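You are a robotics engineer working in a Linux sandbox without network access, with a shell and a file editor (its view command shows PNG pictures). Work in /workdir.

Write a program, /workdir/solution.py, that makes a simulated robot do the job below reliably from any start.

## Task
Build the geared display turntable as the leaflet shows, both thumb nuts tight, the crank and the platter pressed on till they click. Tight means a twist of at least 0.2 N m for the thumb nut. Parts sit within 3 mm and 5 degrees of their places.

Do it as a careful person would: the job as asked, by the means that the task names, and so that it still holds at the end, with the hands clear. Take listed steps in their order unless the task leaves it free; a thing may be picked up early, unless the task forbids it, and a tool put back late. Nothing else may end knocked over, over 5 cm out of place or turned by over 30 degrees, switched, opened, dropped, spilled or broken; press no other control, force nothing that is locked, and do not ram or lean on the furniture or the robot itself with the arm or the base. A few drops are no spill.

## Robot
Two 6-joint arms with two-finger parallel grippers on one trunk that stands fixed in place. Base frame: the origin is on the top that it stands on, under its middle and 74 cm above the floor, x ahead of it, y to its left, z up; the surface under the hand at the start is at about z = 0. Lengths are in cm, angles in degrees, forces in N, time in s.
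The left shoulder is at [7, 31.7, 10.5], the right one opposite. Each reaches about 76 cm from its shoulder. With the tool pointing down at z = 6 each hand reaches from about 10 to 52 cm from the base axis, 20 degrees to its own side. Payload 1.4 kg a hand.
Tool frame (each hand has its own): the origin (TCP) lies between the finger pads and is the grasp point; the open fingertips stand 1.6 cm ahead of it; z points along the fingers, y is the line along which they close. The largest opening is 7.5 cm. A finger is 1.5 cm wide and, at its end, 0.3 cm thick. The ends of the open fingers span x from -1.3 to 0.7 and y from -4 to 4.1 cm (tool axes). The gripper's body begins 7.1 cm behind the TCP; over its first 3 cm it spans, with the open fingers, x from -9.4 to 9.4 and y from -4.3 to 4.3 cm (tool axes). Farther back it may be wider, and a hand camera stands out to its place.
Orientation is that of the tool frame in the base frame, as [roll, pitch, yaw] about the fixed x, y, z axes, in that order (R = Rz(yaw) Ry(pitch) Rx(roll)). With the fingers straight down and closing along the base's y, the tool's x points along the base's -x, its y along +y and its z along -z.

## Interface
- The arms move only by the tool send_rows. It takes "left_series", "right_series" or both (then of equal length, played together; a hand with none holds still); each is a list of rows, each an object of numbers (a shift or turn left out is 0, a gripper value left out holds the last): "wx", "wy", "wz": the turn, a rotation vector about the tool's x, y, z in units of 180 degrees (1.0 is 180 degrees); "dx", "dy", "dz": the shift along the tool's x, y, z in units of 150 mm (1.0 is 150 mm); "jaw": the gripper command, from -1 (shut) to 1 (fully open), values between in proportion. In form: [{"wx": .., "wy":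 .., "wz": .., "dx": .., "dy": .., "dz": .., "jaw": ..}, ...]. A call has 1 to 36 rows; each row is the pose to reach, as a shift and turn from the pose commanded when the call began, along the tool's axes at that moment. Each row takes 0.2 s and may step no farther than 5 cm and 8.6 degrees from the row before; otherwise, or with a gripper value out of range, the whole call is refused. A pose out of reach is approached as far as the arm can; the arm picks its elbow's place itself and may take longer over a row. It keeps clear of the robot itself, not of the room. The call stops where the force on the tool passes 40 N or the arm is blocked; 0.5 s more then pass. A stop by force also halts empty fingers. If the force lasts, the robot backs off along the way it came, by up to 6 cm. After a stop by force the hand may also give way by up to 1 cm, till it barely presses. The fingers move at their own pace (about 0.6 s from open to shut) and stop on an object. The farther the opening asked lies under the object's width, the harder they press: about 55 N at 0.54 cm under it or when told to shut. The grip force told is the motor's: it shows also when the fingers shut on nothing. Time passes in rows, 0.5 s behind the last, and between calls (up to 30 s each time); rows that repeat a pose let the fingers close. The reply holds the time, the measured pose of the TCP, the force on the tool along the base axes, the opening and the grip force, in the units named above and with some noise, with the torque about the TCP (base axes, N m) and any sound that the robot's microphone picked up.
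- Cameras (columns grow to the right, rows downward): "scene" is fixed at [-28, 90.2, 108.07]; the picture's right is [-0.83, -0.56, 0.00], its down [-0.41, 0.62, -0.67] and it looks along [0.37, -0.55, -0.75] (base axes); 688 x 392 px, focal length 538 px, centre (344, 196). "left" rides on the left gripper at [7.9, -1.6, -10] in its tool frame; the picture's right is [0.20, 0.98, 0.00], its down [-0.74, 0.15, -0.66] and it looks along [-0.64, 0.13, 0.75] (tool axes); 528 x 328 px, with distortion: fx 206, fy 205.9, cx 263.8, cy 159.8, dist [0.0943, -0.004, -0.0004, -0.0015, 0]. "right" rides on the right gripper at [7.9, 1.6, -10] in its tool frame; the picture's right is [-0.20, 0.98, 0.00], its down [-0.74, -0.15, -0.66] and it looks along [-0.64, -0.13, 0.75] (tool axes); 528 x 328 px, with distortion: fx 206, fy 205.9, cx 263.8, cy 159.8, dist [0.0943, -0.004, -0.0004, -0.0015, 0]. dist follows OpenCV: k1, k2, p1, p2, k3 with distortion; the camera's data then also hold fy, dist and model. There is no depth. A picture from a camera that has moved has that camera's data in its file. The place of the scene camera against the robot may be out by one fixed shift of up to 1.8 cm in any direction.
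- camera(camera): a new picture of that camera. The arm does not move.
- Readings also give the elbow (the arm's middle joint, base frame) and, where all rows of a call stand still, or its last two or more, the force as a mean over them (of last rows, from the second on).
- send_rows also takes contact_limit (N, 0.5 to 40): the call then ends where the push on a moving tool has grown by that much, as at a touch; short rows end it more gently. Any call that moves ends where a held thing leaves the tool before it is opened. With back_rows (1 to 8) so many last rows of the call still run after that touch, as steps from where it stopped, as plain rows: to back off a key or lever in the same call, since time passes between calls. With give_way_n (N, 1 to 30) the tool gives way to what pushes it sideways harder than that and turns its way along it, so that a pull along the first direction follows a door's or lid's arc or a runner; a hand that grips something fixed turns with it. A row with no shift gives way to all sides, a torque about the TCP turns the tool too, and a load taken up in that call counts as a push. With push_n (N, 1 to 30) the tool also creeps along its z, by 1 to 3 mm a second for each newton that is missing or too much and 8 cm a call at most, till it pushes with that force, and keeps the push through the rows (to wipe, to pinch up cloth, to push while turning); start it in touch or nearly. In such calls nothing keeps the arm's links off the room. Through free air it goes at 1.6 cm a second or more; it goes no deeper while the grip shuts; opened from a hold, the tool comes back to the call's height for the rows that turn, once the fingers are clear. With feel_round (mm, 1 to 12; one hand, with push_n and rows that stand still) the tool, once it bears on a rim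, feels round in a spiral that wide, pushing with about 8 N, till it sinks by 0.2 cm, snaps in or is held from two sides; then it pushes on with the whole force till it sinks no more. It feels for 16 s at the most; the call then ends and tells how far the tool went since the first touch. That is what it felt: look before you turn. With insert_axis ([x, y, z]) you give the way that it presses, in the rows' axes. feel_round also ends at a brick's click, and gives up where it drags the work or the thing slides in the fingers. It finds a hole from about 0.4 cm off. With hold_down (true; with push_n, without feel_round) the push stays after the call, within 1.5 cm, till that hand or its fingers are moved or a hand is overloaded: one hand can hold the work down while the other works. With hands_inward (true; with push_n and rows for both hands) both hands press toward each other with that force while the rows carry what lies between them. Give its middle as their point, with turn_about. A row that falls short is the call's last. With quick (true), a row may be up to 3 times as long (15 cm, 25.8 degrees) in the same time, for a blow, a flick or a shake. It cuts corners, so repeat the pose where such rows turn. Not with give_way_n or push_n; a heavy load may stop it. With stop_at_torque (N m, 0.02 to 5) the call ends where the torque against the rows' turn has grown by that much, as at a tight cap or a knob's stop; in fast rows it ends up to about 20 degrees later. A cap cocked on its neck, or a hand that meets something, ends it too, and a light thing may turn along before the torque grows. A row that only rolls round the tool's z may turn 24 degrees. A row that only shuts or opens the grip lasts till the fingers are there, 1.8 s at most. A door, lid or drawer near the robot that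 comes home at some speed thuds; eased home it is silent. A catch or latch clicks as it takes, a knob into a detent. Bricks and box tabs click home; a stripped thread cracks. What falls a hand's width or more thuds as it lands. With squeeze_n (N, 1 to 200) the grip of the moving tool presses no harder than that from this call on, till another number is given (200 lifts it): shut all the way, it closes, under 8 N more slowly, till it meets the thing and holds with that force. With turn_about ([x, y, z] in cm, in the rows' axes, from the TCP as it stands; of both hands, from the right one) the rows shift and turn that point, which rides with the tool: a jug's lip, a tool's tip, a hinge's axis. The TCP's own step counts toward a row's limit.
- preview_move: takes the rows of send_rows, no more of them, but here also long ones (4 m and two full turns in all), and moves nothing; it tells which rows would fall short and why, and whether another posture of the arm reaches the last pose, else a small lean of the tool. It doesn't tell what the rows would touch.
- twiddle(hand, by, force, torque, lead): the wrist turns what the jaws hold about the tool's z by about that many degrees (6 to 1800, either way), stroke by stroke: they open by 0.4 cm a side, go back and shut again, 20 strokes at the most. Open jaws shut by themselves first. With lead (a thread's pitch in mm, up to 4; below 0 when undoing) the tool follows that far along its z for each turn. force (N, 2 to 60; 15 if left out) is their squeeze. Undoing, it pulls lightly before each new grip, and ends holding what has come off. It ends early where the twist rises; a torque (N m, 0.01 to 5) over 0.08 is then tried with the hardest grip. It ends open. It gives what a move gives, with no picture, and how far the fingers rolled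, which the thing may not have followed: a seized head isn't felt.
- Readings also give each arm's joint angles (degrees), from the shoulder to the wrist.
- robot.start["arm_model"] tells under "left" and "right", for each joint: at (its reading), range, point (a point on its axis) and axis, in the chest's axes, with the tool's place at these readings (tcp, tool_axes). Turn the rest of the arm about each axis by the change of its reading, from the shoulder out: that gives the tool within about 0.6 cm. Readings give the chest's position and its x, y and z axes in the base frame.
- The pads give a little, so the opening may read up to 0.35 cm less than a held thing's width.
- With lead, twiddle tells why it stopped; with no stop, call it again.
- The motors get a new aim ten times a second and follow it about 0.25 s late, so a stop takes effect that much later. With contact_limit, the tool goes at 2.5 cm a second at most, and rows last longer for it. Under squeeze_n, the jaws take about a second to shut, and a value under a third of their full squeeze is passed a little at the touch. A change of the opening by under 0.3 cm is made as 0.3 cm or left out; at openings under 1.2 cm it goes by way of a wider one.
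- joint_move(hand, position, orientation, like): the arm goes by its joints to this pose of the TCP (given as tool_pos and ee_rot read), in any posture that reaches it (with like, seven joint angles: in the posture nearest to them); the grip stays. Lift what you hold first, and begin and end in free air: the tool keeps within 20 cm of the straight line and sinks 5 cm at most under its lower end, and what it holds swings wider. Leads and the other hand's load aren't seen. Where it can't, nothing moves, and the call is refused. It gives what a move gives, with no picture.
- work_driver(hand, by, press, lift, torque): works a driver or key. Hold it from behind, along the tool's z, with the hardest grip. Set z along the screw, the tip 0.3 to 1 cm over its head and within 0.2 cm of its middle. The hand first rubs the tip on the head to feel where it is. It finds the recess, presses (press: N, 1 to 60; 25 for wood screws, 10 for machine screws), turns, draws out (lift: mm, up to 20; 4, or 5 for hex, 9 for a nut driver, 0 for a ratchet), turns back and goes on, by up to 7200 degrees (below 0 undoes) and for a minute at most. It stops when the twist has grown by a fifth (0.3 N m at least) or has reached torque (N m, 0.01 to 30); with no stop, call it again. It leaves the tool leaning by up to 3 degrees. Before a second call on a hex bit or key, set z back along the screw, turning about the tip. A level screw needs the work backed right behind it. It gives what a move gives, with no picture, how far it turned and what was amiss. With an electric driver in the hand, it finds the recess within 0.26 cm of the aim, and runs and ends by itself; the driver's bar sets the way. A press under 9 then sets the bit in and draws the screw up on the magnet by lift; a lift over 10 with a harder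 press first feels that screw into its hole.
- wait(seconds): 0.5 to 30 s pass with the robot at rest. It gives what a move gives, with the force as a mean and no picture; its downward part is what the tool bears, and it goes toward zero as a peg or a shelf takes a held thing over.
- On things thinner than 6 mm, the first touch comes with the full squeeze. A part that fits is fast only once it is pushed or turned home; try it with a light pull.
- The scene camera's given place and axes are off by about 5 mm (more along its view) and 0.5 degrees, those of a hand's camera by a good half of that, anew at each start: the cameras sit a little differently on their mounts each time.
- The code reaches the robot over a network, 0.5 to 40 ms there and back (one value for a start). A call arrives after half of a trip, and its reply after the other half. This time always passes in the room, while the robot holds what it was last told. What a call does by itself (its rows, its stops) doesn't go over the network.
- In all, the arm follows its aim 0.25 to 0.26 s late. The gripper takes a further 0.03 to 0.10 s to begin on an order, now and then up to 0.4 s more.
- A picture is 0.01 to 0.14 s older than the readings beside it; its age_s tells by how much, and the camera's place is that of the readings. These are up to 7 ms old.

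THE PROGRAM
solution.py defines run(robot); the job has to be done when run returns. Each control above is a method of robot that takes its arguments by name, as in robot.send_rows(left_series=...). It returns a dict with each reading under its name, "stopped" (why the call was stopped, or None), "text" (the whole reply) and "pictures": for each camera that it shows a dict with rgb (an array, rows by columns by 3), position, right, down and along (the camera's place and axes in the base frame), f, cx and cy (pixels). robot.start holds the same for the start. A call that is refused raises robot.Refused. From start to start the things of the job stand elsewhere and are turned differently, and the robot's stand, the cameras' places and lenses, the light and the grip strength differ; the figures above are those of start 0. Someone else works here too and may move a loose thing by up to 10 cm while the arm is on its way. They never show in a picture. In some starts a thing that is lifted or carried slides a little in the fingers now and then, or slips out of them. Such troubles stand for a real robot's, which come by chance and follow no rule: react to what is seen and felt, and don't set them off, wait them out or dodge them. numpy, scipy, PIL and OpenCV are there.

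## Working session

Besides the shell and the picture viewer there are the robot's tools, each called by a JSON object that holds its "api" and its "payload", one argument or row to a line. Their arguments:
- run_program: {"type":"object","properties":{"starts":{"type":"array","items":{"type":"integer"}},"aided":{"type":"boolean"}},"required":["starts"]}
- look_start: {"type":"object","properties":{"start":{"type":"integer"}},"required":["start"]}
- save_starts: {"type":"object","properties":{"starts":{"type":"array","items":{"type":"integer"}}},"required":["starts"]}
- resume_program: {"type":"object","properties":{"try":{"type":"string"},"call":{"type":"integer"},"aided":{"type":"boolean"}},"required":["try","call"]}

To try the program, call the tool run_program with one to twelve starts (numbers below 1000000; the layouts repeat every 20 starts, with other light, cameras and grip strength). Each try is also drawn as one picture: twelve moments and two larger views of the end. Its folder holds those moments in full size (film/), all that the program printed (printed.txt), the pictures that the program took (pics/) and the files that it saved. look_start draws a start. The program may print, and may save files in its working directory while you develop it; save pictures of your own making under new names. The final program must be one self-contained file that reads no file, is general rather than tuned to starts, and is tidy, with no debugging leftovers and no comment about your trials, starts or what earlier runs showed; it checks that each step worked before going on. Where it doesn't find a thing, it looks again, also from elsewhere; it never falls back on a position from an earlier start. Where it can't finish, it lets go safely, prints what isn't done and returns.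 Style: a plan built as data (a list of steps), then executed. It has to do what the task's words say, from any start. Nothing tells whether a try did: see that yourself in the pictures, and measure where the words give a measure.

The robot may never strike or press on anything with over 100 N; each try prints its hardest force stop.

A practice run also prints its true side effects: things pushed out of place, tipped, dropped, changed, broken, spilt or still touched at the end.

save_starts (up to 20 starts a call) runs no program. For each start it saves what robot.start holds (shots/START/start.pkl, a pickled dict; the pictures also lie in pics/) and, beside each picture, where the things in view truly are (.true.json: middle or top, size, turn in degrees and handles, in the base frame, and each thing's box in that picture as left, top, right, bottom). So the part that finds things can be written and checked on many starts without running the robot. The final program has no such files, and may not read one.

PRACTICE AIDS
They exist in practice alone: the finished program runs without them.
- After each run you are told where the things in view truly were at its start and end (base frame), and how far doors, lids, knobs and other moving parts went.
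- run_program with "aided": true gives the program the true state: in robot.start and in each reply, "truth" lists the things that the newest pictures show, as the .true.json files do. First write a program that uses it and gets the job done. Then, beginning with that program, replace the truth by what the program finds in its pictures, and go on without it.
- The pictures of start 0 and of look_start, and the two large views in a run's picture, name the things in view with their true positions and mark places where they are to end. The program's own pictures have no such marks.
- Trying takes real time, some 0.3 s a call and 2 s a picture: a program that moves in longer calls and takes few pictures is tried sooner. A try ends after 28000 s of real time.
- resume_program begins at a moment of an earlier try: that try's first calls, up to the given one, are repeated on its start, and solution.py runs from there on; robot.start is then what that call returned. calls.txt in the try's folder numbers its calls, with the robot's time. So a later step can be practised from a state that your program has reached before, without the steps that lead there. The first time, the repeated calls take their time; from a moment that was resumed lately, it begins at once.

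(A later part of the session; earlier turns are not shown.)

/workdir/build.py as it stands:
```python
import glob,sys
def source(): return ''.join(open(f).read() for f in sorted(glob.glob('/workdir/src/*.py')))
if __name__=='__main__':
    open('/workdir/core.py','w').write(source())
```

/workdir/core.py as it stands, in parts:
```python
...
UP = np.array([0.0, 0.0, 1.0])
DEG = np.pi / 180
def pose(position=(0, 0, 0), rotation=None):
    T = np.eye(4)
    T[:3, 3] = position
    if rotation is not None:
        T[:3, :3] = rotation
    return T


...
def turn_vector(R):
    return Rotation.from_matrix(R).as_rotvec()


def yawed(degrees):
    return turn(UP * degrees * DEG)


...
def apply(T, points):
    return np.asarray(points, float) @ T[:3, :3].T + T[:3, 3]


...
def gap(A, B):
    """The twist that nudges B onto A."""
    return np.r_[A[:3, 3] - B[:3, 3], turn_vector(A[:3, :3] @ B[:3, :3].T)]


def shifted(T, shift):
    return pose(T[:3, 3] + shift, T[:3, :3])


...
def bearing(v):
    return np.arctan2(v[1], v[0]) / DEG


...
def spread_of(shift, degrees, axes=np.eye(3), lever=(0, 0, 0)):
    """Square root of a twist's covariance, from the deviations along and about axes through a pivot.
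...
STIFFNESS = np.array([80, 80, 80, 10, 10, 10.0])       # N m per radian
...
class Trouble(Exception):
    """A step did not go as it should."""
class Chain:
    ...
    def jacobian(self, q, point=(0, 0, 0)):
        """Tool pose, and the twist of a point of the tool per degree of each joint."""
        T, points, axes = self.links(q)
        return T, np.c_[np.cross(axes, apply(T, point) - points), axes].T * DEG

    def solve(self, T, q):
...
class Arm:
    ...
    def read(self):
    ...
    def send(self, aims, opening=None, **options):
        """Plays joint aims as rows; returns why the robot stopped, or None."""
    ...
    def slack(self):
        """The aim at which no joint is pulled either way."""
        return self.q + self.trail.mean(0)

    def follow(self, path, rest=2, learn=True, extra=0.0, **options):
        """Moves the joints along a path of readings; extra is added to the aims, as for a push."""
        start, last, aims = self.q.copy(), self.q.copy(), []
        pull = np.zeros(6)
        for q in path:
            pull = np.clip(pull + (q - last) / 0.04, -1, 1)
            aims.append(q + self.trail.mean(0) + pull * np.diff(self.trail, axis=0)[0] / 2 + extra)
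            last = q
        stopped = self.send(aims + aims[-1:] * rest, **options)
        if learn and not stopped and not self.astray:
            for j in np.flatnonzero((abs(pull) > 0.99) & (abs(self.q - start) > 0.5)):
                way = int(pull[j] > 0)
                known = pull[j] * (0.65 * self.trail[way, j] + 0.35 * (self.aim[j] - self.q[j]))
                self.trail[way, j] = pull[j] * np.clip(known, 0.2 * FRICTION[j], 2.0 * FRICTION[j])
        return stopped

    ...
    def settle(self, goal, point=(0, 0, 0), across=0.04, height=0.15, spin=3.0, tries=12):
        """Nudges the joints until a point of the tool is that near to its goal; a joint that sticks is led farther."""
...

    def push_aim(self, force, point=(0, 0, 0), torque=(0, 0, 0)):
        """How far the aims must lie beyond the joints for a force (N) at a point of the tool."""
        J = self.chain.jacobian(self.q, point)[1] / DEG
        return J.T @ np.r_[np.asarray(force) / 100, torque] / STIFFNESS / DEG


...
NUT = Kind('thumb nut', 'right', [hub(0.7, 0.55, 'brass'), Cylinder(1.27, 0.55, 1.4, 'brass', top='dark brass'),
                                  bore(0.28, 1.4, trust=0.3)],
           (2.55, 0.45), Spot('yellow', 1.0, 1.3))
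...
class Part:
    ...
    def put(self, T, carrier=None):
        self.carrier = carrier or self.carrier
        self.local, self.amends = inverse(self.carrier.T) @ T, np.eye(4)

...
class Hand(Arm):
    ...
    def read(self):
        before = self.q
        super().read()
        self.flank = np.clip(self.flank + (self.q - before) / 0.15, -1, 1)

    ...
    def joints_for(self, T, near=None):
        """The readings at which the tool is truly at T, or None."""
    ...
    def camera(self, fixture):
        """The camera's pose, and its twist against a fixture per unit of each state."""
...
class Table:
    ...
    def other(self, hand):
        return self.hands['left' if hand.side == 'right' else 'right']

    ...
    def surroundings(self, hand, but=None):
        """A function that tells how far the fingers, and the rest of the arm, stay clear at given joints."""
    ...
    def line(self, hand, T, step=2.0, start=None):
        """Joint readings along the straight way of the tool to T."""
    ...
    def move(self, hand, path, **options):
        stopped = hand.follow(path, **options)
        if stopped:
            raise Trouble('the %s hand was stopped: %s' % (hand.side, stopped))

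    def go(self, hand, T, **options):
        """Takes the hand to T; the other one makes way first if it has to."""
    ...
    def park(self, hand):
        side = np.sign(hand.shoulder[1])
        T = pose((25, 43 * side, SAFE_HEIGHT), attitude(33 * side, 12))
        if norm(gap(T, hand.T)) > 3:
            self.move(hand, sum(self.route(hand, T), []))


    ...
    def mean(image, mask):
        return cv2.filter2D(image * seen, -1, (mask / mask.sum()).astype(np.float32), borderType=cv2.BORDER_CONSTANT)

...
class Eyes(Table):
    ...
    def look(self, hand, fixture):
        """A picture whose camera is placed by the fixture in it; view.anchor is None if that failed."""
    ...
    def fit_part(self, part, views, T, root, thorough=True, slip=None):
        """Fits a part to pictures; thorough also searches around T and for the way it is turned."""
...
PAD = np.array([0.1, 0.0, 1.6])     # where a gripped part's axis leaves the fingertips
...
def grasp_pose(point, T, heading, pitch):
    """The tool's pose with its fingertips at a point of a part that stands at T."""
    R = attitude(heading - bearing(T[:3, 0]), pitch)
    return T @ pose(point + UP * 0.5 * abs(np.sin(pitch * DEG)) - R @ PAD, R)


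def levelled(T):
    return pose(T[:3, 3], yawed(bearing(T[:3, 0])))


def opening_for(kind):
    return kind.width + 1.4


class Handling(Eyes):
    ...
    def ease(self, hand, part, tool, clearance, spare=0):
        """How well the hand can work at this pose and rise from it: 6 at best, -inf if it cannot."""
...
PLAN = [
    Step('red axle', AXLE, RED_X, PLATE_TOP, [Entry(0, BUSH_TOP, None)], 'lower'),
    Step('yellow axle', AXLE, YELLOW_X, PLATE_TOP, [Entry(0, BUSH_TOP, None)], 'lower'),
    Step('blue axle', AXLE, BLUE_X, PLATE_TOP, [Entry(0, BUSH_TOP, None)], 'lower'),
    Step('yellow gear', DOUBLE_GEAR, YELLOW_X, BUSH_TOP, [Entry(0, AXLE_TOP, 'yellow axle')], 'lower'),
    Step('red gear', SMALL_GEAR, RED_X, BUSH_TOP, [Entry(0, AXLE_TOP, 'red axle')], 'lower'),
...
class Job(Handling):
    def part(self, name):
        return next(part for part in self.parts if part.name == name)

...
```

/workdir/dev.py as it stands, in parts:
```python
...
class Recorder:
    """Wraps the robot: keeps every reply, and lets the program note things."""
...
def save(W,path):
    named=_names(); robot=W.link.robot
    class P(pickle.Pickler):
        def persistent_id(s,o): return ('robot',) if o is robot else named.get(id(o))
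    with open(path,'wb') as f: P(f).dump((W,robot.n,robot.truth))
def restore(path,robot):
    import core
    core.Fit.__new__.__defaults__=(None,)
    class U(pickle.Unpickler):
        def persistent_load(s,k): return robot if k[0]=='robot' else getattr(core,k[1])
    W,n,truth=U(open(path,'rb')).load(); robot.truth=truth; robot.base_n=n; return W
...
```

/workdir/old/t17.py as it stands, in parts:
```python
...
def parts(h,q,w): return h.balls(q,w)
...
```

{"api": "resume_program", "payload": {
  "try": "018_start27",
  "call": 625,
  "aided": true
}}

```text
start 27: the program ran to its end; ended at 1085 s after 35 calls; force stops 0; side effects: none; picture: runs/020_start27/film.png
truly, at the start (base frame, cm): turntable base middle [25.0, 1.6, 2.8], turned 40.0 degrees; axle middle [21.3, 30.8, 3.0], turned -92.0 degrees; axle middle [21.1, 26.8, 3.0], turned -92.0 degrees; axle middle [21.0, 22.8, 3.0], turned -92.0 degrees; small gear middle [31.6, 36.6, 2.4], turned -92.0 degrees; double gear middle [31.4, 29.9, 1.4], turned -92.0 degrees; tall gear middle [31.2, 22.4, 3.0], turned -92.0 degrees; spacer middle [25.2, 36.9, 1.8], turned -56.0 degrees; spacer middle [25.9, 26.6, 1.8], turned -92.0 degrees; bridge middle [22.3, -22.5, 1.7], turned -90.0 degrees; thumb nut middle [28.1, -14.0, 1.2], turned -90.0 degrees; thumb nut middle [29.5, -19.5, 1.2], turned 37.0 degrees; hand crank middle [35.0, -15.5, 1.9], turned -90.0 degrees; platter middle [31.7, -29.7, 2.3], turned -68.0 degrees; gear tray middle [27.4, 29.6, 1.0], turned -92.0 degrees; platter tray middle [29.5, -22.5, 0.7], turned -90.0 degrees
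truly, at the end (base frame, cm): turntable base middle [25.0, 1.6, 2.8], turned 40.0 degrees; axle middle [24.6, 1.3, 3.1], turned 175.0 degrees; small gear middle [21.5, -1.2, 4.1], turned -177.0 degrees; double gear middle [24.5, 1.3, 3.1], turned -147.0 degrees; tall gear middle [27.7, 3.9, 4.7], turned -125.0 degrees; spacer middle [31.7, 7.3, 2.9], turned -129.0 degrees; spacer middle [18.2, -4.0, 2.9], turned -152.0 degrees; bridge middle [24.9, 1.7, 4.4], turned 40.0 degrees; thumb nut middle [28.1, -14.0, 1.2], turned -90.0 degrees; thumb nut middle [18.2, -4.0, 5.6], turned 137.0 degrees; hand crank middle [35.0, -15.5, 1.9], turned -90.0 degrees; platter middle [31.7, -29.7, 2.3], turned -68.0 degrees; gear tray middle [27.4, 29.6, 1.0], turned -92.0 degrees; platter tray middle [29.5, -22.5, 0.7], turned -90.0 degrees; turntable leaflet middle [56.0, 3.8, 13.3], turned -98.0 degrees
11.401743305057865 right (array([0.  , 0.  , 0.45]), 0, np.float64(23.525271479995833), np.float64(36.06837613315453))
9 2.42
  held 14 2 0.71/64 [-8.69, 0.08, 7.73] 3.1 err [-0.04, -0.1, 0.13] [0.16, -0.02, 1.9]
  held 21 2 0.65/61 [-8.69, 0.06, 6.36] 1.32 err [-0.09, -0.12, 0.06] [0.16, -0.01, 1.9]
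  held 26 2 0.62/57 [-8.76, 0.03, 5.83] 0.84 err [-0.02, -0.14, 0.14] [0.16, -0.01, 1.89]
A 26
False
  held 31 2 0.63/59 [-8.88, -0.02, 5.25] 0.74 err [-0.05, -0.1, 0.05] [0.16, -0.01, 1.89]
B 31 [64.24, 9.72, 105.87, 58.49, 91.06, 30.5]
[([18.3, -3.8, 8.3], 51.0, 0, [7.6, 9.0]), ([18.2, -4.0, 5.9], 49.0, 0, [5.2, 6.5])]
clock: 1024.6
left_tool_pos: [26.07, 11.48, 12.15]
left_ee_rot: [-177.6, 51.8, 63.4]
left_force: [-0.4, 0.1, 0.8]
left_mean force: [-0.53, 0.07, 0.6]
left_ft_torque: [0.06, 0.02, -0.02]
left_grip_width: 7.49
left_grasp_force: 0.0
left_joint angles: [20.7, 3.4, 0.0, 108.8, 79.1, 39.1, -102.5]
left_elbow: [9.29, 28.7, 36.92]
right_tool_pos: [16.92, -2.21, 6.73]
right_ee_rot: [180.0, 4.7, -137.6]
right_force: [1.0, 1.3, -0.5]
right_mean force: [0.38, 0.7, -0.47]
right_ft_torque: [0.0, -0.02, 0.0]
right_grip_width: 3.86
right_grasp_force: 0.0
right_joint angles: [66.2, 11.8, 0.0, 104.1, 59.8, 91.8, 23.7]
right_elbow: [9.0, -23.19, 36.3]
chest position: [0.01, -0.01, 10.5]
chest axes: [[1.0, 0.0, 0.0], [0.0, 1.0, 0.0], [0.0, 0.0, 1.0]]
fingers rolled: 360.0
strokes: 3
[([18.3, -3.8, 8.3], 51.0, 0, [7.6, 9.0]), ([18.2, -4.0, 5.8], 60.0, 0, [5.1, 6.4])]
clock: 1085.3
left_tool_pos: [26.01, 11.45, 12.07]
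left_ee_rot: [-177.3, 52.0, 63.5]
left_force: [-0.6, -0.3, -0.3]
left_mean force: [-0.18, 0.04, 0.19]
left_ft_torque: [0.07, 0.02, -0.01]
left_grip_width: 7.49
left_grasp_force: 0.1
left_joint angles: [20.8, 3.6, 0.0, 108.9, 79.0, 38.9, -102.6]
left
[([18.3, -3.8, 8.3], 51.0, 0, [7.6, 9.0]), ([18.2, -4.0, 5.6], 137.0, 0, [4.9, 6.3])]
```

```bash
cd /workdir; cat > solution.py <<'E'
import sys,time; sys.path.insert(0,'/workdir')
from core import *
import dev
def f(x): return np.round(x,2).tolist()
def tail(r): return [l for l in r['text'].split('\n') if not l.startswith(('left_','chest','right_elbow','right_mean'))]
def main(R):
    def nut(): return [(t['centre'],t['yaw'],t['tilt'],t['foot_top_z']) for t in R.truth if t['name'] in('thumb nut','turntable base') and t['centre'][2]>2 and t['centre'][2]<8]
    r=R.twiddle(hand='right',by=1800,lead=1,force=15,torque=0.3); print(tail(r),r['stopped'],[k for k in r if k[:4] not in('left','righ')]); R.camera(camera='left'); print(nut())
    r=R.twiddle(hand='right',by=180,lead=1,force=15,torque=0.3); print(tail(r),r['stopped']); R.camera(camera='left'); print(nut())
def run(robot): main(dev.Recorder(robot))
E
```

```text
(no output)
```

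{"api": "resume_program", "payload": {
  "try": "020_start27",
  "call": 660,
  "aided": true
}}

```text
start 27: the program ran to its end; ended at 1192 s after 4 calls; force stops 0; side effects: none; picture: runs/021_start27/film.png
truly, at the start (base frame, cm): turntable base middle [25.0, 1.6, 2.8], turned 40.0 degrees; axle middle [21.3, 30.8, 3.0], turned -92.0 degrees; axle middle [21.1, 26.8, 3.0], turned -92.0 degrees; axle middle [21.0, 22.8, 3.0], turned -92.0 degrees; small gear middle [31.6, 36.6, 2.4], turned -92.0 degrees; double gear middle [31.4, 29.9, 1.4], turned -92.0 degrees; tall gear middle [31.2, 22.4, 3.0], turned -92.0 degrees; spacer middle [25.2, 36.9, 1.8], turned -56.0 degrees; spacer middle [25.9, 26.6, 1.8], turned -92.0 degrees; bridge middle [22.3, -22.5, 1.7], turned -90.0 degrees; thumb nut middle [28.1, -14.0, 1.2], turned -90.0 degrees; thumb nut middle [29.5, -19.5, 1.2], turned 37.0 degrees; hand crank middle [35.0, -15.5, 1.9], turned -90.0 degrees; platter middle [31.7, -29.7, 2.3], turned -68.0 degrees; gear tray middle [27.4, 29.6, 1.0], turned -92.0 degrees; platter tray middle [29.5, -22.5, 0.7], turned -90.0 degrees
truly, at the end (base frame, cm): turntable base middle [25.0, 1.6, 2.8], turned 40.0 degrees; axle middle [24.6, 1.3, 3.1], turned 175.0 degrees; small gear middle [21.5, -1.2, 4.1], turned -179.0 degrees; double gear middle [24.6, 1.3, 3.1], turned -148.0 degrees; tall gear middle [27.7, 3.9, 4.7], turned -124.0 degrees; spacer middle [31.7, 7.3, 2.9], turned -128.0 degrees; spacer middle [18.2, -4.0, 2.9], turned -152.0 degrees; bridge middle [25.0, 1.7, 4.4], turned 40.0 degrees; thumb nut middle [28.1, -14.0, 1.2], turned -90.0 degrees; thumb nut middle [18.2, -4.0, 5.4], turned -26.0 degrees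; hand crank middle [35.0, -15.5, 1.9], turned -90.0 degrees; platter middle [31.7, -29.7, 2.3], turned -68.0 degrees; gear tray middle [27.4, 29.6, 1.0], turned -92.0 degrees; platter tray middle [29.5, -22.5, 0.7], turned -90.0 degrees; turntable leaflet middle [56.0, 3.8, 13.3], turned -98.0 degrees
['clock: 1153.5', 'right_tool_pos: [17.08, -2.2, 8.02]', 'right_ee_rot: [174.4, -0.1, 133.0]', 'right_force: [0.8, 0.6, 2.3]', 'right_ft_torque: [0.0, -0.05, 0.03]', 'right_grip_width: 7.45', 'right_grasp_force: 0.1', 'right_joint angles: [61.2, -1.4, 0.0, 116.5, 59.6, 91.6, 108.2]', 'fingers rolled: 361.0', 'strokes: 3'] None ['stopped', 'text', 'clock', 'chest position', 'chest axes', 'fingers rolled', 'strokes', 'truth', 'pictures']
[([25.0, 1.6, 2.8], 40.0, 0, [0.0, 5.6]), ([18.2, -4.0, 5.5], 153.0, 0, [4.8, 6.2])]
['clock: 1191.8', 'right_tool_pos: [16.65, -2.58, 7.29]', 'right_ee_rot: [-174.8, -0.3, -45.3]', 'right_force: [-0.5, -1.5, -1.8]', 'right_ft_torque: [-0.02, -0.01, 0.01]', 'right_grip_width: 5.89', 'right_grasp_force: 0.1', 'right_joint angles: [77.7, 6.7, 0.0, 109.7, 59.4, 93.1, -57.1]', 'fingers rolled: 180.0', 'strokes: 3'] None
[([25.0, 1.6, 2.8], 40.0, 0, [0.0, 5.6]), ([18.2, -4.0, 5.4], -26.0, 0, [4.8, 6.1])]
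```

```bash
cd /workdir; python - <<'E'
import dev
s,c=dev.read('020_start27')
for nm,kw,r in c[-4:]:
    if nm=='twiddle': print(kw,r['text'].split('\n')[-3:],r['right_tool_pos'],r['right_ee_rot'],r['right_grip_width'],r['clock'])
E
cat > solution.py <<'E'
import sys,time; sys.path.insert(0,'/workdir')
from core import *
import dev
def f(x): return np.round(x,2).tolist()
def tail(r): return [l for l in r['text'].split('\n') if not l.startswith(('left_','chest','right_elbow','right_mean'))]
def main(R):
    def nut(): return [(t['centre'],t['yaw'],t['tilt'],t['foot_top_z']) for t in R.truth if t['name'] in('thumb nut','turntable base') and t['centre'][2]>2 and t['centre'][2]<8]
    for k in range(3):
        r=R.twiddle(hand='right',by=720,lead=1,force=15,torque=0.3); print(tail(r),r['stopped']); R.camera(camera='left'); print(nut())
def run(robot): main(dev.Recorder(robot))
E
```

```text
{'hand': 'right', 'by': 360, 'lead': 1, 'force': 15} ['chest axes: [[1.0, 0.0, 0.0], [0.0, 1.0, 0.0], [0.0, 0.0, 1.0]]', 'fingers rolled: 360.0', 'strokes: 3'] [16.92, -2.21, 6.73] [180.0, 4.7, -137.6] 3.86 1024.6
{'hand': 'right', 'by': 720, 'lead': 1, 'force': 15} ['chest axes: [[1.0, 0.0, 0.0], [0.0, 1.0, 0.0], [0.0, 0.0, 1.0]]', 'fingers rolled: 610.0', 'strokes: 6'] [17.25, -2.17, 6.81] [174.8, 1.6, 147.8] 5.93 1085.3
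```

{"api": "resume_program", "payload": {
  "try": "021_start27",
  "call": 664,
  "aided": true
}}

```text
start 27: the program ran to its end; ended at 1318 s after 6 calls; force stops 0; side effects: tt nut1 is still touched; picture: runs/022_start27/film.png
truly, at the start (base frame, cm): turntable base middle [25.0, 1.6, 2.8], turned 40.0 degrees; axle middle [21.3, 30.8, 3.0], turned -92.0 degrees; axle middle [21.1, 26.8, 3.0], turned -92.0 degrees; axle middle [21.0, 22.8, 3.0], turned -92.0 degrees; small gear middle [31.6, 36.6, 2.4], turned -92.0 degrees; double gear middle [31.4, 29.9, 1.4], turned -92.0 degrees; tall gear middle [31.2, 22.4, 3.0], turned -92.0 degrees; spacer middle [25.2, 36.9, 1.8], turned -56.0 degrees; spacer middle [25.9, 26.6, 1.8], turned -92.0 degrees; bridge middle [22.3, -22.5, 1.7], turned -90.0 degrees; thumb nut middle [28.1, -14.0, 1.2], turned -90.0 degrees; thumb nut middle [29.5, -19.5, 1.2], turned 37.0 degrees; hand crank middle [35.0, -15.5, 1.9], turned -90.0 degrees; platter middle [31.7, -29.7, 2.3], turned -68.0 degrees; gear tray middle [27.4, 29.6, 1.0], turned -92.0 degrees; platter tray middle [29.5, -22.5, 0.7], turned -90.0 degrees
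truly, at the end (base frame, cm): turntable base middle [25.0, 1.6, 2.8], turned 40.0 degrees; axle middle [24.6, 1.3, 3.1], turned 175.0 degrees; small gear middle [21.5, -1.3, 4.1], turned -174.0 degrees; double gear middle [24.6, 1.3, 3.1], turned -148.0 degrees; tall gear middle [27.7, 3.8, 4.7], turned -124.0 degrees; spacer middle [31.7, 7.3, 2.9], turned -128.0 degrees; spacer middle [18.2, -4.1, 2.8], turned -151.0 degrees; bridge middle [25.0, 1.6, 4.3], turned 40.0 degrees; thumb nut middle [28.1, -14.0, 1.2], turned -90.0 degrees; thumb nut middle [18.2, -4.1, 5.3], turned 10.0 degrees; hand crank middle [35.0, -15.5, 1.9], turned -90.0 degrees; platter middle [31.7, -29.7, 2.3], turned -68.0 degrees; gear tray middle [27.4, 29.6, 1.0], turned -92.0 degrees; platter tray middle [29.5, -22.5, 0.7], turned -90.0 degrees; turntable leaflet middle [56.0, 3.8, 13.3], turned -98.0 degrees
['clock: 1249.3', 'right_tool_pos: [16.5, -2.41, 7.12]', 'right_ee_rot: [-174.9, -1.0, -26.6]', 'right_force: [0.5, -3.6, -1.4]', 'right_ft_torque: [0.02, 0.03, 0.04]', 'right_grip_width: 3.9', 'right_grasp_force: 0.0', 'right_joint angles: [78.8, 4.0, 0.0, 113.2, 58.2, 92.3, -74.7]', 'fingers rolled: 720.0', 'strokes: 6'] None
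[([25.0, 1.6, 2.8], 40.0, 0, [0.0, 5.6]), ([18.2, -4.0, 5.3], 32.0, 0, [4.6, 5.9])]
['clock: 1292.2', 'right_tool_pos: [16.28, -3.63, 6.2]', 'right_ee_rot: [-179.8, 0.9, -124.8]', 'right_force: [0.8, -0.4, 0.4]', 'right_ft_torque: [-0.01, 0.01, -0.04]', 'right_grip_width: 7.49', 'right_grasp_force: 0.1', 'right_joint angles: [67.1, 12.6, 0.0, 104.9, 61.7, 90.4, 11.9]', 'fingers rolled: 115.0', 'strokes: 3', 'stopped: the twist at the wrist rose to the torque asked for'] the twist at the wrist rose to the torque asked for
[([25.0, 1.6, 2.8], 40.0, 0, [0.0, 5.6]), ([18.2, -4.0, 5.3], 14.0, 0, [4.6, 5.9])]
['clock: 1317.6', 'right_tool_pos: [14.51, -1.36, 6.66]', 'right_ee_rot: [177.8, -0.5, 158.0]', 'right_force: [0.1, 0.9, 1.2]', 'right_ft_torque: [-0.06, -0.07, -0.03]', 'right_grip_width: 0.0', 'right_grasp_force: 30.0', 'right_joint angles: [64.7, 5.3, 0.0, 112.6, 59.9, 89.3, 86.7]', 'fingers rolled: 60.0', 'strokes: 2', 'stopped: the grip shut on nothing'] the grip shut on nothing
[([25.0, 1.6, 2.8], 40.0, 0, [0.0, 5.6]), ([18.2, -4.1, 5.3], 10.0, 0, [4.6, 5.9])]
```

```bash
cd /workdir; python - <<'E'
p='src/d_arm.py'; s=open(p).read()
s=s.replace('''            aims.append(q + self.trail.mean(0) + pull * np.diff(self.trail, axis=0)[0] / 2 + extra)
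            last = q
''','''            aims.append(q + self.trail.mean(0) + pull * np.diff(self.trail, axis=0)[0] / 2)
            last = q
        aims = list(np.array(aims) + extra)
        self.pull = pull
''')
s=s.replace('''    def push_aim(self, force, point=(0, 0, 0), torque=(0, 0, 0)):
        """How far the aims must lie beyond the joints for a force (N) at a point of the tool."""
        J = self.chain.jacobian(self.q, point)[1] / DEG
''','''    def push_aim(self, force, point=(0, 0, 0), torque=(0, 0, 0), q=None):
        """How far the aims must lie beyond the joints for a force (N) at a point of the tool, and a torque (N m)."""
        J = self.chain.jacobian(self.q if q is None else q, point)[1] / DEG
''')
open(p,'w').write(s)
E
cat >> src/i_handling.py <<'E'

    def plan_strokes(self, part, last):
        """The hand, pitch and falling headings of the longest clear stroke about a nut."""
        best = (-np.inf,)
        for hand, pitch in itertools.product((last, self.other(last)), (10, 20, 30)):
            cost = 40 * (hand is not last) + pitch
            if best[0] >= 180 - cost:
                continue
            clearance, T = self.surroundings(hand, but=part), levelled(part.T)
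            headings = bearing(T[:3, 3] - hand.shoulder) + np.arange(114, -115, -6)
            eases = [self.ease(hand, part, grasp_pose(NUT.grasp, T, heading, pitch), clearance) for heading in headings]
            for count in range(31, 7, -1):
                spans = np.lib.stride_tricks.sliding_window_view(eases, count).min(1)
                if spans.max() > 3.5:
                    first = (spans - 0.01 * abs(np.arange(len(spans)) - len(spans) // 2)).argmax()
                    best = max(best, (6 * (count - 1) - cost, hand, pitch, headings[first:first + count]), key=lambda b: b[0])
                    break
        if len(best) == 1:
            raise Trouble('no hand can turn the %s' % part.name)
        return best[1:]
E
python build.py
cat > solution.py <<'E'
import sys,time; sys.path.insert(0,'/workdir')
from core import *
import dev
def f(x): return np.round(x,2).tolist()
FROM=('020_start27','B')
def main(R):
    t0=time.process_time()
    W=dev.restore(f'/workdir/runs/{FROM[0]}/state{FROM[1]}.pkl',R)
    def nut(): return [(t['centre'],t['yaw'],t['tilt']) for t in R.truth if t['name'] in('thumb nut','turntable base') and t['centre'][2]>2 and t['centre'][2]<8]
    k=9; step,part=PLAN[k],W.parts[k]; hand=part.carrier
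    hand.send([hand.slack()]*2); hand.send([hand.aim]*2,opening=opening_for(part.kind))
    part.put(part.T,W.base); part.local=pose((step.x,0,part.local[2,3])); part.fitted=True
    W.move(hand,W.line(hand,shifted(hand.T,UP*2),0.7))
    W.park(W.other(hand))
    hand,pitch,headings=W.plan_strokes(part,hand); print(hand.side,pitch,f(headings[[0,-1]]),nut())
    def tool(h): return grasp_pose(NUT.grasp,levelled(part.T),h,pitch)
    def path():
        out=[hand.joints_for(tool(headings[0]))]
        for h in headings[1:]: out.append(hand.joints_for(tool(h),out[-1]))
        return out
    def wrench():
        tau=(hand.aim-hand.q-hand.trail.mean(0)-hand.pull*np.diff(hand.trail,axis=0)[0]/2)*DEG*STIFFNESS
        J=hand.chain.jacobian(hand.q,PAD)[1]/DEG; J[:3]/=100
        return np.linalg.solve(J.T,tau)
    W.go(hand,shifted(tool(headings[0]),UP*1.5)); W.look(hand,W.base)
    for n in range(22):
        P=path(); W.move(hand,W.line(hand,hand.tool(P[0]),0.5)) if n==0 else None
        V=[W.look(hand,W.base)]
        fit=W.fit_part(part,V,part.T,spread_of((.03,.03,.15),.3),False)
        if fit.share>.5: part.local[2,3]=fit.T[2,3]
        P=path(); e=gap(hand.tool(P[0]),hand.T)[:3]; hand.settle(P[0],PAD,0.12,0.15)
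        hand.send([hand.aim]*6,opening=0,squeeze_n=12); w=hand.width
        W.move(hand,P[1:],learn=False,extra=np.array([hand.push_aim(-2*UP,PAD,q=q) for q in P[1:]]))
        wr=wrench(); print(n,R.n,f(fit.share),f(part.local[2,3]),f(e),w,hand['grasp_force'],hand['force'],hand['ft_torque'],f(wr[[2,5]]),nut()[-1])
        hand.send([hand.slack()]*3,opening=opening_for(NUT))
        W.move(hand,P[::-1])
        if wr[5]<-0.15: break
    dev.save(W,'stateC.pkl'); print('C',R.n)
    P=path(); hand.settle(P[0],PAD,0.12,0.15)
    hand.send([hand.aim]*4,opening=0,squeeze_n=200); print(hand.width,hand['grasp_force'])
    for n in range(14):
        T=hand.T; c=apply(T,PAD); goal=hand.joints_for(pose(c)@pose(rotation=yawed(-1.0))@pose(-c)@T,hand.q); before=hand.q
        W.move(hand,[goal],learn=False,rest=3,extra=hand.push_aim((0,0,0),PAD,(0,0,-0.3)))
        R.camera(camera='right')
        print(n,f(turn_vector(hand.T[:3,:3]@T[:3,:3].T)/DEG),hand['force'],hand['ft_torque'],f(wrench()),nut())
        if abs(turn_vector(hand.T[:3,:3]@T[:3,:3].T)[2]/DEG)<0.15: break
    hand.send([hand.slack()]*3); hand.send([hand.aim]*3,opening=opening_for(NUT)); R.camera(camera='right'); print(nut())
    dev.save(W,'stateD.pkl'); print('D',R.n)
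    return W
def run(robot): main(dev.Recorder(robot))
E
```

```text
(no output)
```

{"api": "resume_program", "payload": {
  "try": "020_start27",
  "call": 656,
  "aided": true
}}

```text
start 27: the program ran to its end; ended at 1310 s after 109 calls; force stops 0; side effects: none; picture: runs/023_start27/film.png
truly, at the start (base frame, cm): turntable base middle [25.0, 1.6, 2.8], turned 40.0 degrees; axle middle [21.3, 30.8, 3.0], turned -92.0 degrees; axle middle [21.1, 26.8, 3.0], turned -92.0 degrees; axle middle [21.0, 22.8, 3.0], turned -92.0 degrees; small gear middle [31.6, 36.6, 2.4], turned -92.0 degrees; double gear middle [31.4, 29.9, 1.4], turned -92.0 degrees; tall gear middle [31.2, 22.4, 3.0], turned -92.0 degrees; spacer middle [25.2, 36.9, 1.8], turned -56.0 degrees; spacer middle [25.9, 26.6, 1.8], turned -92.0 degrees; bridge middle [22.3, -22.5, 1.7], turned -90.0 degrees; thumb nut middle [28.1, -14.0, 1.2], turned -90.0 degrees; thumb nut middle [29.5, -19.5, 1.2], turned 37.0 degrees; hand crank middle [35.0, -15.5, 1.9], turned -90.0 degrees; platter middle [31.7, -29.7, 2.3], turned -68.0 degrees; gear tray middle [27.4, 29.6, 1.0], turned -92.0 degrees; platter tray middle [29.5, -22.5, 0.7], turned -90.0 degrees
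truly, at the end (base frame, cm): turntable base middle [25.0, 1.7, 2.8], turned 40.0 degrees; axle middle [24.6, 1.3, 3.1], turned 175.0 degrees; small gear middle [21.5, -1.2, 4.1], turned -177.0 degrees; double gear middle [24.5, 1.3, 3.1], turned -147.0 degrees; tall gear middle [27.7, 3.9, 4.7], turned -125.0 degrees; spacer middle [31.8, 7.2, 2.9], turned -129.0 degrees; spacer middle [18.2, -3.9, 2.8], turned -152.0 degrees; bridge middle [25.0, 1.6, 4.3], turned 39.0 degrees; thumb nut middle [28.1, -14.0, 1.2], turned -90.0 degrees; thumb nut middle [18.2, -3.9, 5.3], turned 24.0 degrees; hand crank middle [35.0, -15.5, 1.9], turned -90.0 degrees; platter middle [31.7, -29.7, 2.3], turned -68.0 degrees; gear tray middle [27.4, 29.6, 1.0], turned -92.0 degrees; platter tray middle [29.5, -22.5, 0.7], turned -90.0 degrees; turntable leaflet middle [56.0, 3.8, 13.3], turned -98.0 degrees
0.07, -0.02, -0.25] [([29.6, -19.5, 2.5], 38.0, 0), ([25.0, 1.7, 2.8], 40.0, 0), ([18.2, -3.9, 5.3], 33.0, 0)]
2 [-0.01, 0.02, -1.09] [-0.1, 0.2, 0.6] [-0.05, 0.05, 0.26] [-0.03, -0.25, -0.15, 0.07, -0.02, -0.28] [([29.6, -19.5, 2.5], 38.0, 0), ([25.0, 1.7, 2.8], 40.0, 0), ([18.2, -3.9, 5.3], 32.0, 0)]
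3 [-0.0, -0.03, -1.0] [0.2, -1.4, -1.1] [0.22, -0.1, 0.26] [0.12, -0.05, 0.02, 0.01, 0.04, -0.3] [([29.6, -19.5, 2.5], 38.0, 0), ([25.0, 1.7, 2.8], 40.0, 0), ([18.2, -3.9, 5.3], 31.0, 0)]
4 [-0.02, 0.04, -1.1] [-1.3, -0.6, -0.2] [0.13, -0.04, 0.32] [-0.19, -0.04, -0.01, 0.01, -0.04, -0.29] [([29.6, -19.5, 2.5], 38.0, 0), ([25.0, 1.7, 2.8], 40.0, 0), ([18.2, -3.9, 5.3], 30.0, 0)]
5 [0.0, -0.01, -1.21] [0.7, -1.0, 0.3] [0.14, -0.06, 0.32] [0.37, -0.22, -0.05, 0.04, 0.07, -0.26] [([29.6, -19.5, 2.5], 38.0, 0), ([25.0, 1.7, 2.8], 40.0, 0), ([18.2, -3.9, 5.3], 29.0, 0)]
6 [0.02, 0.02, -0.98] [0.6, -0.7, -0.7] [0.08, 0.03, 0.34] [-0.16, 0.18, 0.04, -0.04, -0.03, -0.3] [([29.6, -19.5, 2.5], 38.0, 0), ([25.0, 1.7, 2.8], 40.0, 0), ([18.2, -3.9, 5.3], 28.0, 0)]
7 [-0.02, -0.03, -0.99] [0.6, 0.1, 0.7] [0.0, 0.01, 0.3] [-0.03, -0.22, -0.17, 0.07, -0.0, -0.3] [([29.6, -19.5, 2.5], 38.0, 0), ([25.0, 1.7, 2.8], 40.0, 0), ([18.2, -3.9, 5.3], 27.0, 0)]
8 [-0.01, -0.06, -0.85] [0.5, -1.4, 0.7] [0.07, 0.02, 0.35] [-0.07, 0.04, 0.03, -0.0, -0.0, -0.33] [([29.6, -19.5, 2.5], 38.0, 0), ([25.0, 1.7, 2.8], 40.0, 0), ([18.2, -3.9, 5.3], 27.0, 0)]
9 [-0.0, 0.02, -0.85] [0.0, -0.2, 0.7] [0.11, -0.02, 0.36] [-0.1, 0.02, -0.07, 0.0, -0.02, -0.33] [([29.6, -19.5, 2.5], 38.0, 0), ([25.0, 1.7, 2.8], 40.0, 0), ([18.2, -3.9, 5.3], 26.0, 0)]
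10 [0.02, -0.02, -0.6] [-0.4, 0.7, -1.5] [0.09, -0.01, 0.34] [-0.13, 0.18, 0.07, -0.04, -0.02, -0.37] [([29.6, -19.5, 2.5], 38.0, 0), ([25.0, 1.7, 2.8], 40.0, 0), ([18.2, -3.9, 5.3], 25.0, 0)]
11 [-0.07, -0.03, -0.79] [-0.7, -0.7, -0.6] [0.22, 0.0, 0.37] [-0.18, -0.21, -0.07, 0.07, -0.03, -0.34] [([29.6, -19.5, 2.5], 38.0, 0), ([25.0, 1.7, 2.8], 40.0, 0), ([18.2, -3.9, 5.3], 25.0, 0)]
12 [-0.03, -0.05, -0.86] [0.3, -0.1, 0.0] [0.19, -0.01, 0.34] [0.11, -0.13, -0.13, 0.05, 0.03, -0.32] [([29.6, -19.5, 2.5], 38.0, 0), ([25.0, 1.7, 2.8], 40.0, 0), ([18.2, -3.9, 5.3], 24.0, 0)]
13 [-0.0, -0.0, -0.94] [-0.2, 0.5, 0.0] [0.12, 0.03, 0.33] [0.01, 0.06, 0.09, -0.02, 0.01, -0.31] [([29.6, -19.5, 2.5], 38.0, 0), ([25.0, 1.7, 2.8], 40.0, 0), ([18.2, -3.9, 5.3], 24.0, 0)]
[([29.6, -19.5, 2.5], 38.0, 0), ([25.0, 1.7, 2.8], 40.0, 0), ([18.2, -3.9, 5.3], 24.0, 0)]
D 109
```

```bash
cd /workdir; cut -c1-330 runs/023_start27/printed.txt | head -18 | sed 's/(\[29.6, -19.5, 2.5\], 38.0, 0), //'
```

```text
right 10 [156.07, -23.93] [([25.0, 1.6, 2.8], 40.0, 0), ([18.2, -4.0, 5.9], 49.0, 0)]
0 10 0.73 5.24 [0.02, -0.02, -0.01] 2.5 11.3 [0.6, -1.2, -3.1] [0.11, 0.05, 0.02] [-1.51, -0.06] ([18.2, -4.0, 5.8], -128.0, 0)
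1 16 0.72 5.2 [0.02, -0.11, -0.15] 2.5 9.3 [-1.0, -1.0, -4.5] [0.09, 0.06, 0.03] [-1.85, -0.07] ([18.2, -4.0, 5.8], 54.0, 0)
2 21 0.7 5.16 [-0.01, -0.01, -0.05] 2.5 14.1 [-0.8, -2.0, -0.7] [0.05, 0.05, 0.05] [-2.72, -0.11] ([18.2, -4.0, 5.7], -126.0, 0)
3 26 0.7 5.11 [-0.04, -0.05, -0.09] 2.5 14.2 [0.0, -0.4, -0.2] [0.03, 0.06, 0.08] [-2.96, -0.05] ([18.2, -4.0, 5.7], 54.0, 0)
4 32 0.65 5.06 [-0.03, -0.1, -0.21] 2.46 13.2 [0.8, -1.5, -3.5] [0.02, 0.05, 0.09] [-2.44, -0.03] ([18.2, -4.0, 5.6], -125.0, 0)
5 37 0.69 5.01 [0.0, -0.05, -0.09] 2.46 13.5 [-0.4, -0.8, -0.1] [0.0, 0.04, 0.07] [-2.79, -0.07] ([18.2, -4.0, 5.6], 55.0, 0)
6 42 0.67 4.96 [-0.02, -0.04, -0.1] 2.46 13.7 [-0.6, -1.3, 0.5] [0.0, 0.08, 0.07] [-3.02, -0.07] ([18.2, -4.0, 5.5], -125.0, 0)
7 47 0.65 4.91 [0.0, 0.09, -0.04] 2.5 13.4 [0.4, 0.1, 0.8] [0.03, 0.03, 0.03] [-2.13, -0.08] ([18.2, -4.0, 5.5], 55.0, 0)
8 53 0.63 4.86 [0.04, -0.17, -0.03] 2.46 13.0 [0.3, -0.9, -2.2] [0.02, 0.04, 0.05] [-1.99, -0.07] ([18.2, -4.0, 5.4], -125.0, 0)
9 58 0.64 4.82 [0.02, -0.04, -0.07] 2.46 13.2 [0.5, -0.9, -0.2] [0.04, 0.07, 0.08] [-2.74, -0.0] ([18.2, -4.0, 5.4], 55.0, 0)
10 64 0.61 4.76 [-0.08, -0.11, -0.02] 2.5 9.2 [-1.0, -1.2, -4.0] [0.07, 0.02, 0.04] [-2.04, -0.07] ([18.2, -4.0, 5.3], -125.0, 0)
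11 69 0.59 4.73 [0.0, -0.01, 0.01] 2.46 13.1 [0.6, -0.5, -0.2] [0.05, 0.06, 0.09] [-2.27, -0.05] ([18.2, -4.0, 5.3], 55.0, 0)
12 74 0.57 4.67 [0.0, 0.01, -0.1] 2.5 10.5 [0.6, -0.5, -0.1] [0.05, 0.01, 0.13] [-1.54, -0.16] ([18.2, -4.0, 5.3], 36.0, 0)
C 76
2.5 51.1
0 [-0.03, -0.04, -1.29] [-0.1, -1.3, -0.2] [-0.01, 0.07, 0.3] [-0.65, 0.6, 0.31, -0.16, -0.09, -0.23] [([25.0, 1.7, 2.8], 40.0, 0), ([18.2, -3.9, 5.3], 35.0, 0)]
1 [0.02, -0.0, -1.34] [-0.6, 0.0, 0.3] [-0.04, 0.02, 0.27] [-0.18, 0.22, 0.18, -0.07, -0.02, -0.25] [([25.0, 1.7, 2.8], 40.0, 0), ([18.2, -3.9, 5.3], 33.0, 0)]
```

```bash
cd /workdir && ls && wc -l src/*.py && cat build.py && cat solution.py
```

```text
__pycache__
build.py
core.py
dev.py
ml.py
old
pics
rp.py
runs
rv.py
shots
solution.py
src
start0
t14.py
t16.py
t20.py
t21.py
t22.py
t23.py
t24.py
t25.py
t26.py
tl.py
v
   84 src/a_geom.py
  202 src/b_solids.py
  298 src/c_view.py
  226 src/d_arm.py
  135 src/e_kit.py
  188 src/f_belief.py
  123 src/g_motion.py
  342 src/h_seeing.py
  290 src/i_handling.py
   64 src/j_plan.py
 1952 total
import glob,sys
def source(): return ''.join(open(f).read() for f in sorted(glob.glob('/workdir/src/*.py')))
if __name__=='__main__':
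    open('/workdir/core.py','w').write(source())
import sys,time; sys.path.insert(0,'/workdir')
from core import *
import dev
def f(x): return np.round(x,2).tolist()
FROM=('020_start27','B')
def main(R):
    t0=time.process_time()
    W=dev.restore(f'/workdir/runs/{FROM[0]}/state{FROM[1]}.pkl',R)
    def nut(): return [(t['centre'],t['yaw'],t['tilt']) for t in R.truth if t['name'] in('thumb nut','turntable base') and t['centre'][2]>2 and t['centre'][2]<8]
    k=9; step,part=PLAN[k],W.parts[k]; hand=part.carrier
    hand.send([hand.slack()]*2); hand.send([hand.aim]*2,opening=opening_for(part.kind))
    part.put(part.T,W.base); part.local=pose((step.x,0,part.local[2,3])); part.fitted=True
    W.move(hand,W.line(hand,shifted(hand.T,UP*2),0.7))
    W.park(W.other(hand))
    hand,pitch,headings=W.plan_strokes(part,hand); print(hand.side,pitch,f(headings[[0,-1]]),nut())
    def tool(h): return grasp_pose(NUT.grasp,levelled(part.T),h,pitch)
    def path():
        out=[hand.joints_for(tool(headings[0]))]
        for h in headings[1:]: out.append(hand.joints_for(tool(h),out[-1]))
        return out
    def wrench():
        tau=(hand.aim-hand.q-hand.trail.mean(0)-hand.pull*np.diff(hand.trail,axis=0)[0]/2)*DEG*STIFFNESS
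        J=hand.chain.jacobian(hand.q,PAD)[1]/DEG; J[:3]/=100
        return np.linalg.solve(J.T,tau)
    W.go(hand,shifted(tool(headings[0]),UP*1.5)); W.look(hand,W.base)
    for n in range(22):
        P=path(); W.move(hand,W.line(hand,hand.tool(P[0]),0.5)) if n==0 else None
        V=[W.look(hand,W.base)]
        fit=W.fit_part(part,V,part.T,spread_of((.03,.03,.15),.3),False)
        if fit.share>.5: part.local[2,3]=fit.T[2,3]
        P=path(); e=gap(hand.tool(P[0]),hand.T)[:3]; hand.settle(P[0],PAD,0.12,0.15)
        hand.send([hand.aim]*6,opening=0,squeeze_n=12); w=hand.width
        W.move(hand,P[1:],learn=False,extra=np.array([hand.push_aim(-2*UP,PAD,q=q) for q in P[1:]]))
        wr=wrench(); print(n,R.n,f(fit.share),f(part.local[2,3]),f(e),w,hand['grasp_force'],hand['force'],hand['ft_torque'],f(wr[[2,5]]),nut()[-1])
        hand.send([hand.slack()]*3,opening=opening_for(NUT))
        W.move(hand,P[::-1])
        if wr[5]<-0.15: break
    dev.save(W,'stateC.pkl'); print('C',R.n)
    P=path(); hand.settle(P[0],PAD,0.12,0.15)
    hand.send([hand.aim]*4,opening=0,squeeze_n=200); print(hand.width,hand['grasp_force'])
    for n in range(14):
        T=hand.T; c=apply(T,PAD); goal=hand.joints_for(pose(c)@pose(rotation=yawed(-1.0))@pose(-c)@T,hand.q); before=hand.q
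        W.move(hand,[goal],learn=False,rest=3,extra=hand.push_aim((0,0,0),PAD,(0,0,-0.3)))
        R.camera(camera='right')
        print(n,f(turn_vector(hand.T[:3,:3]@T[:3,:3].T)/DEG),hand['force'],hand['ft_torque'],f(wrench()),nut())
        if abs(turn_vector(hand.T[:3,:3]@T[:3,:3].T)[2]/DEG)<0.15: break
    hand.send([hand.slack()]*3); hand.send([hand.aim]*3,opening=opening_for(NUT)); R.camera(camera='right'); print(nut())
    dev.save(W,'stateD.pkl'); print('D',R.n)
    return W
def run(robot): main(dev.Recorder(robot))
```

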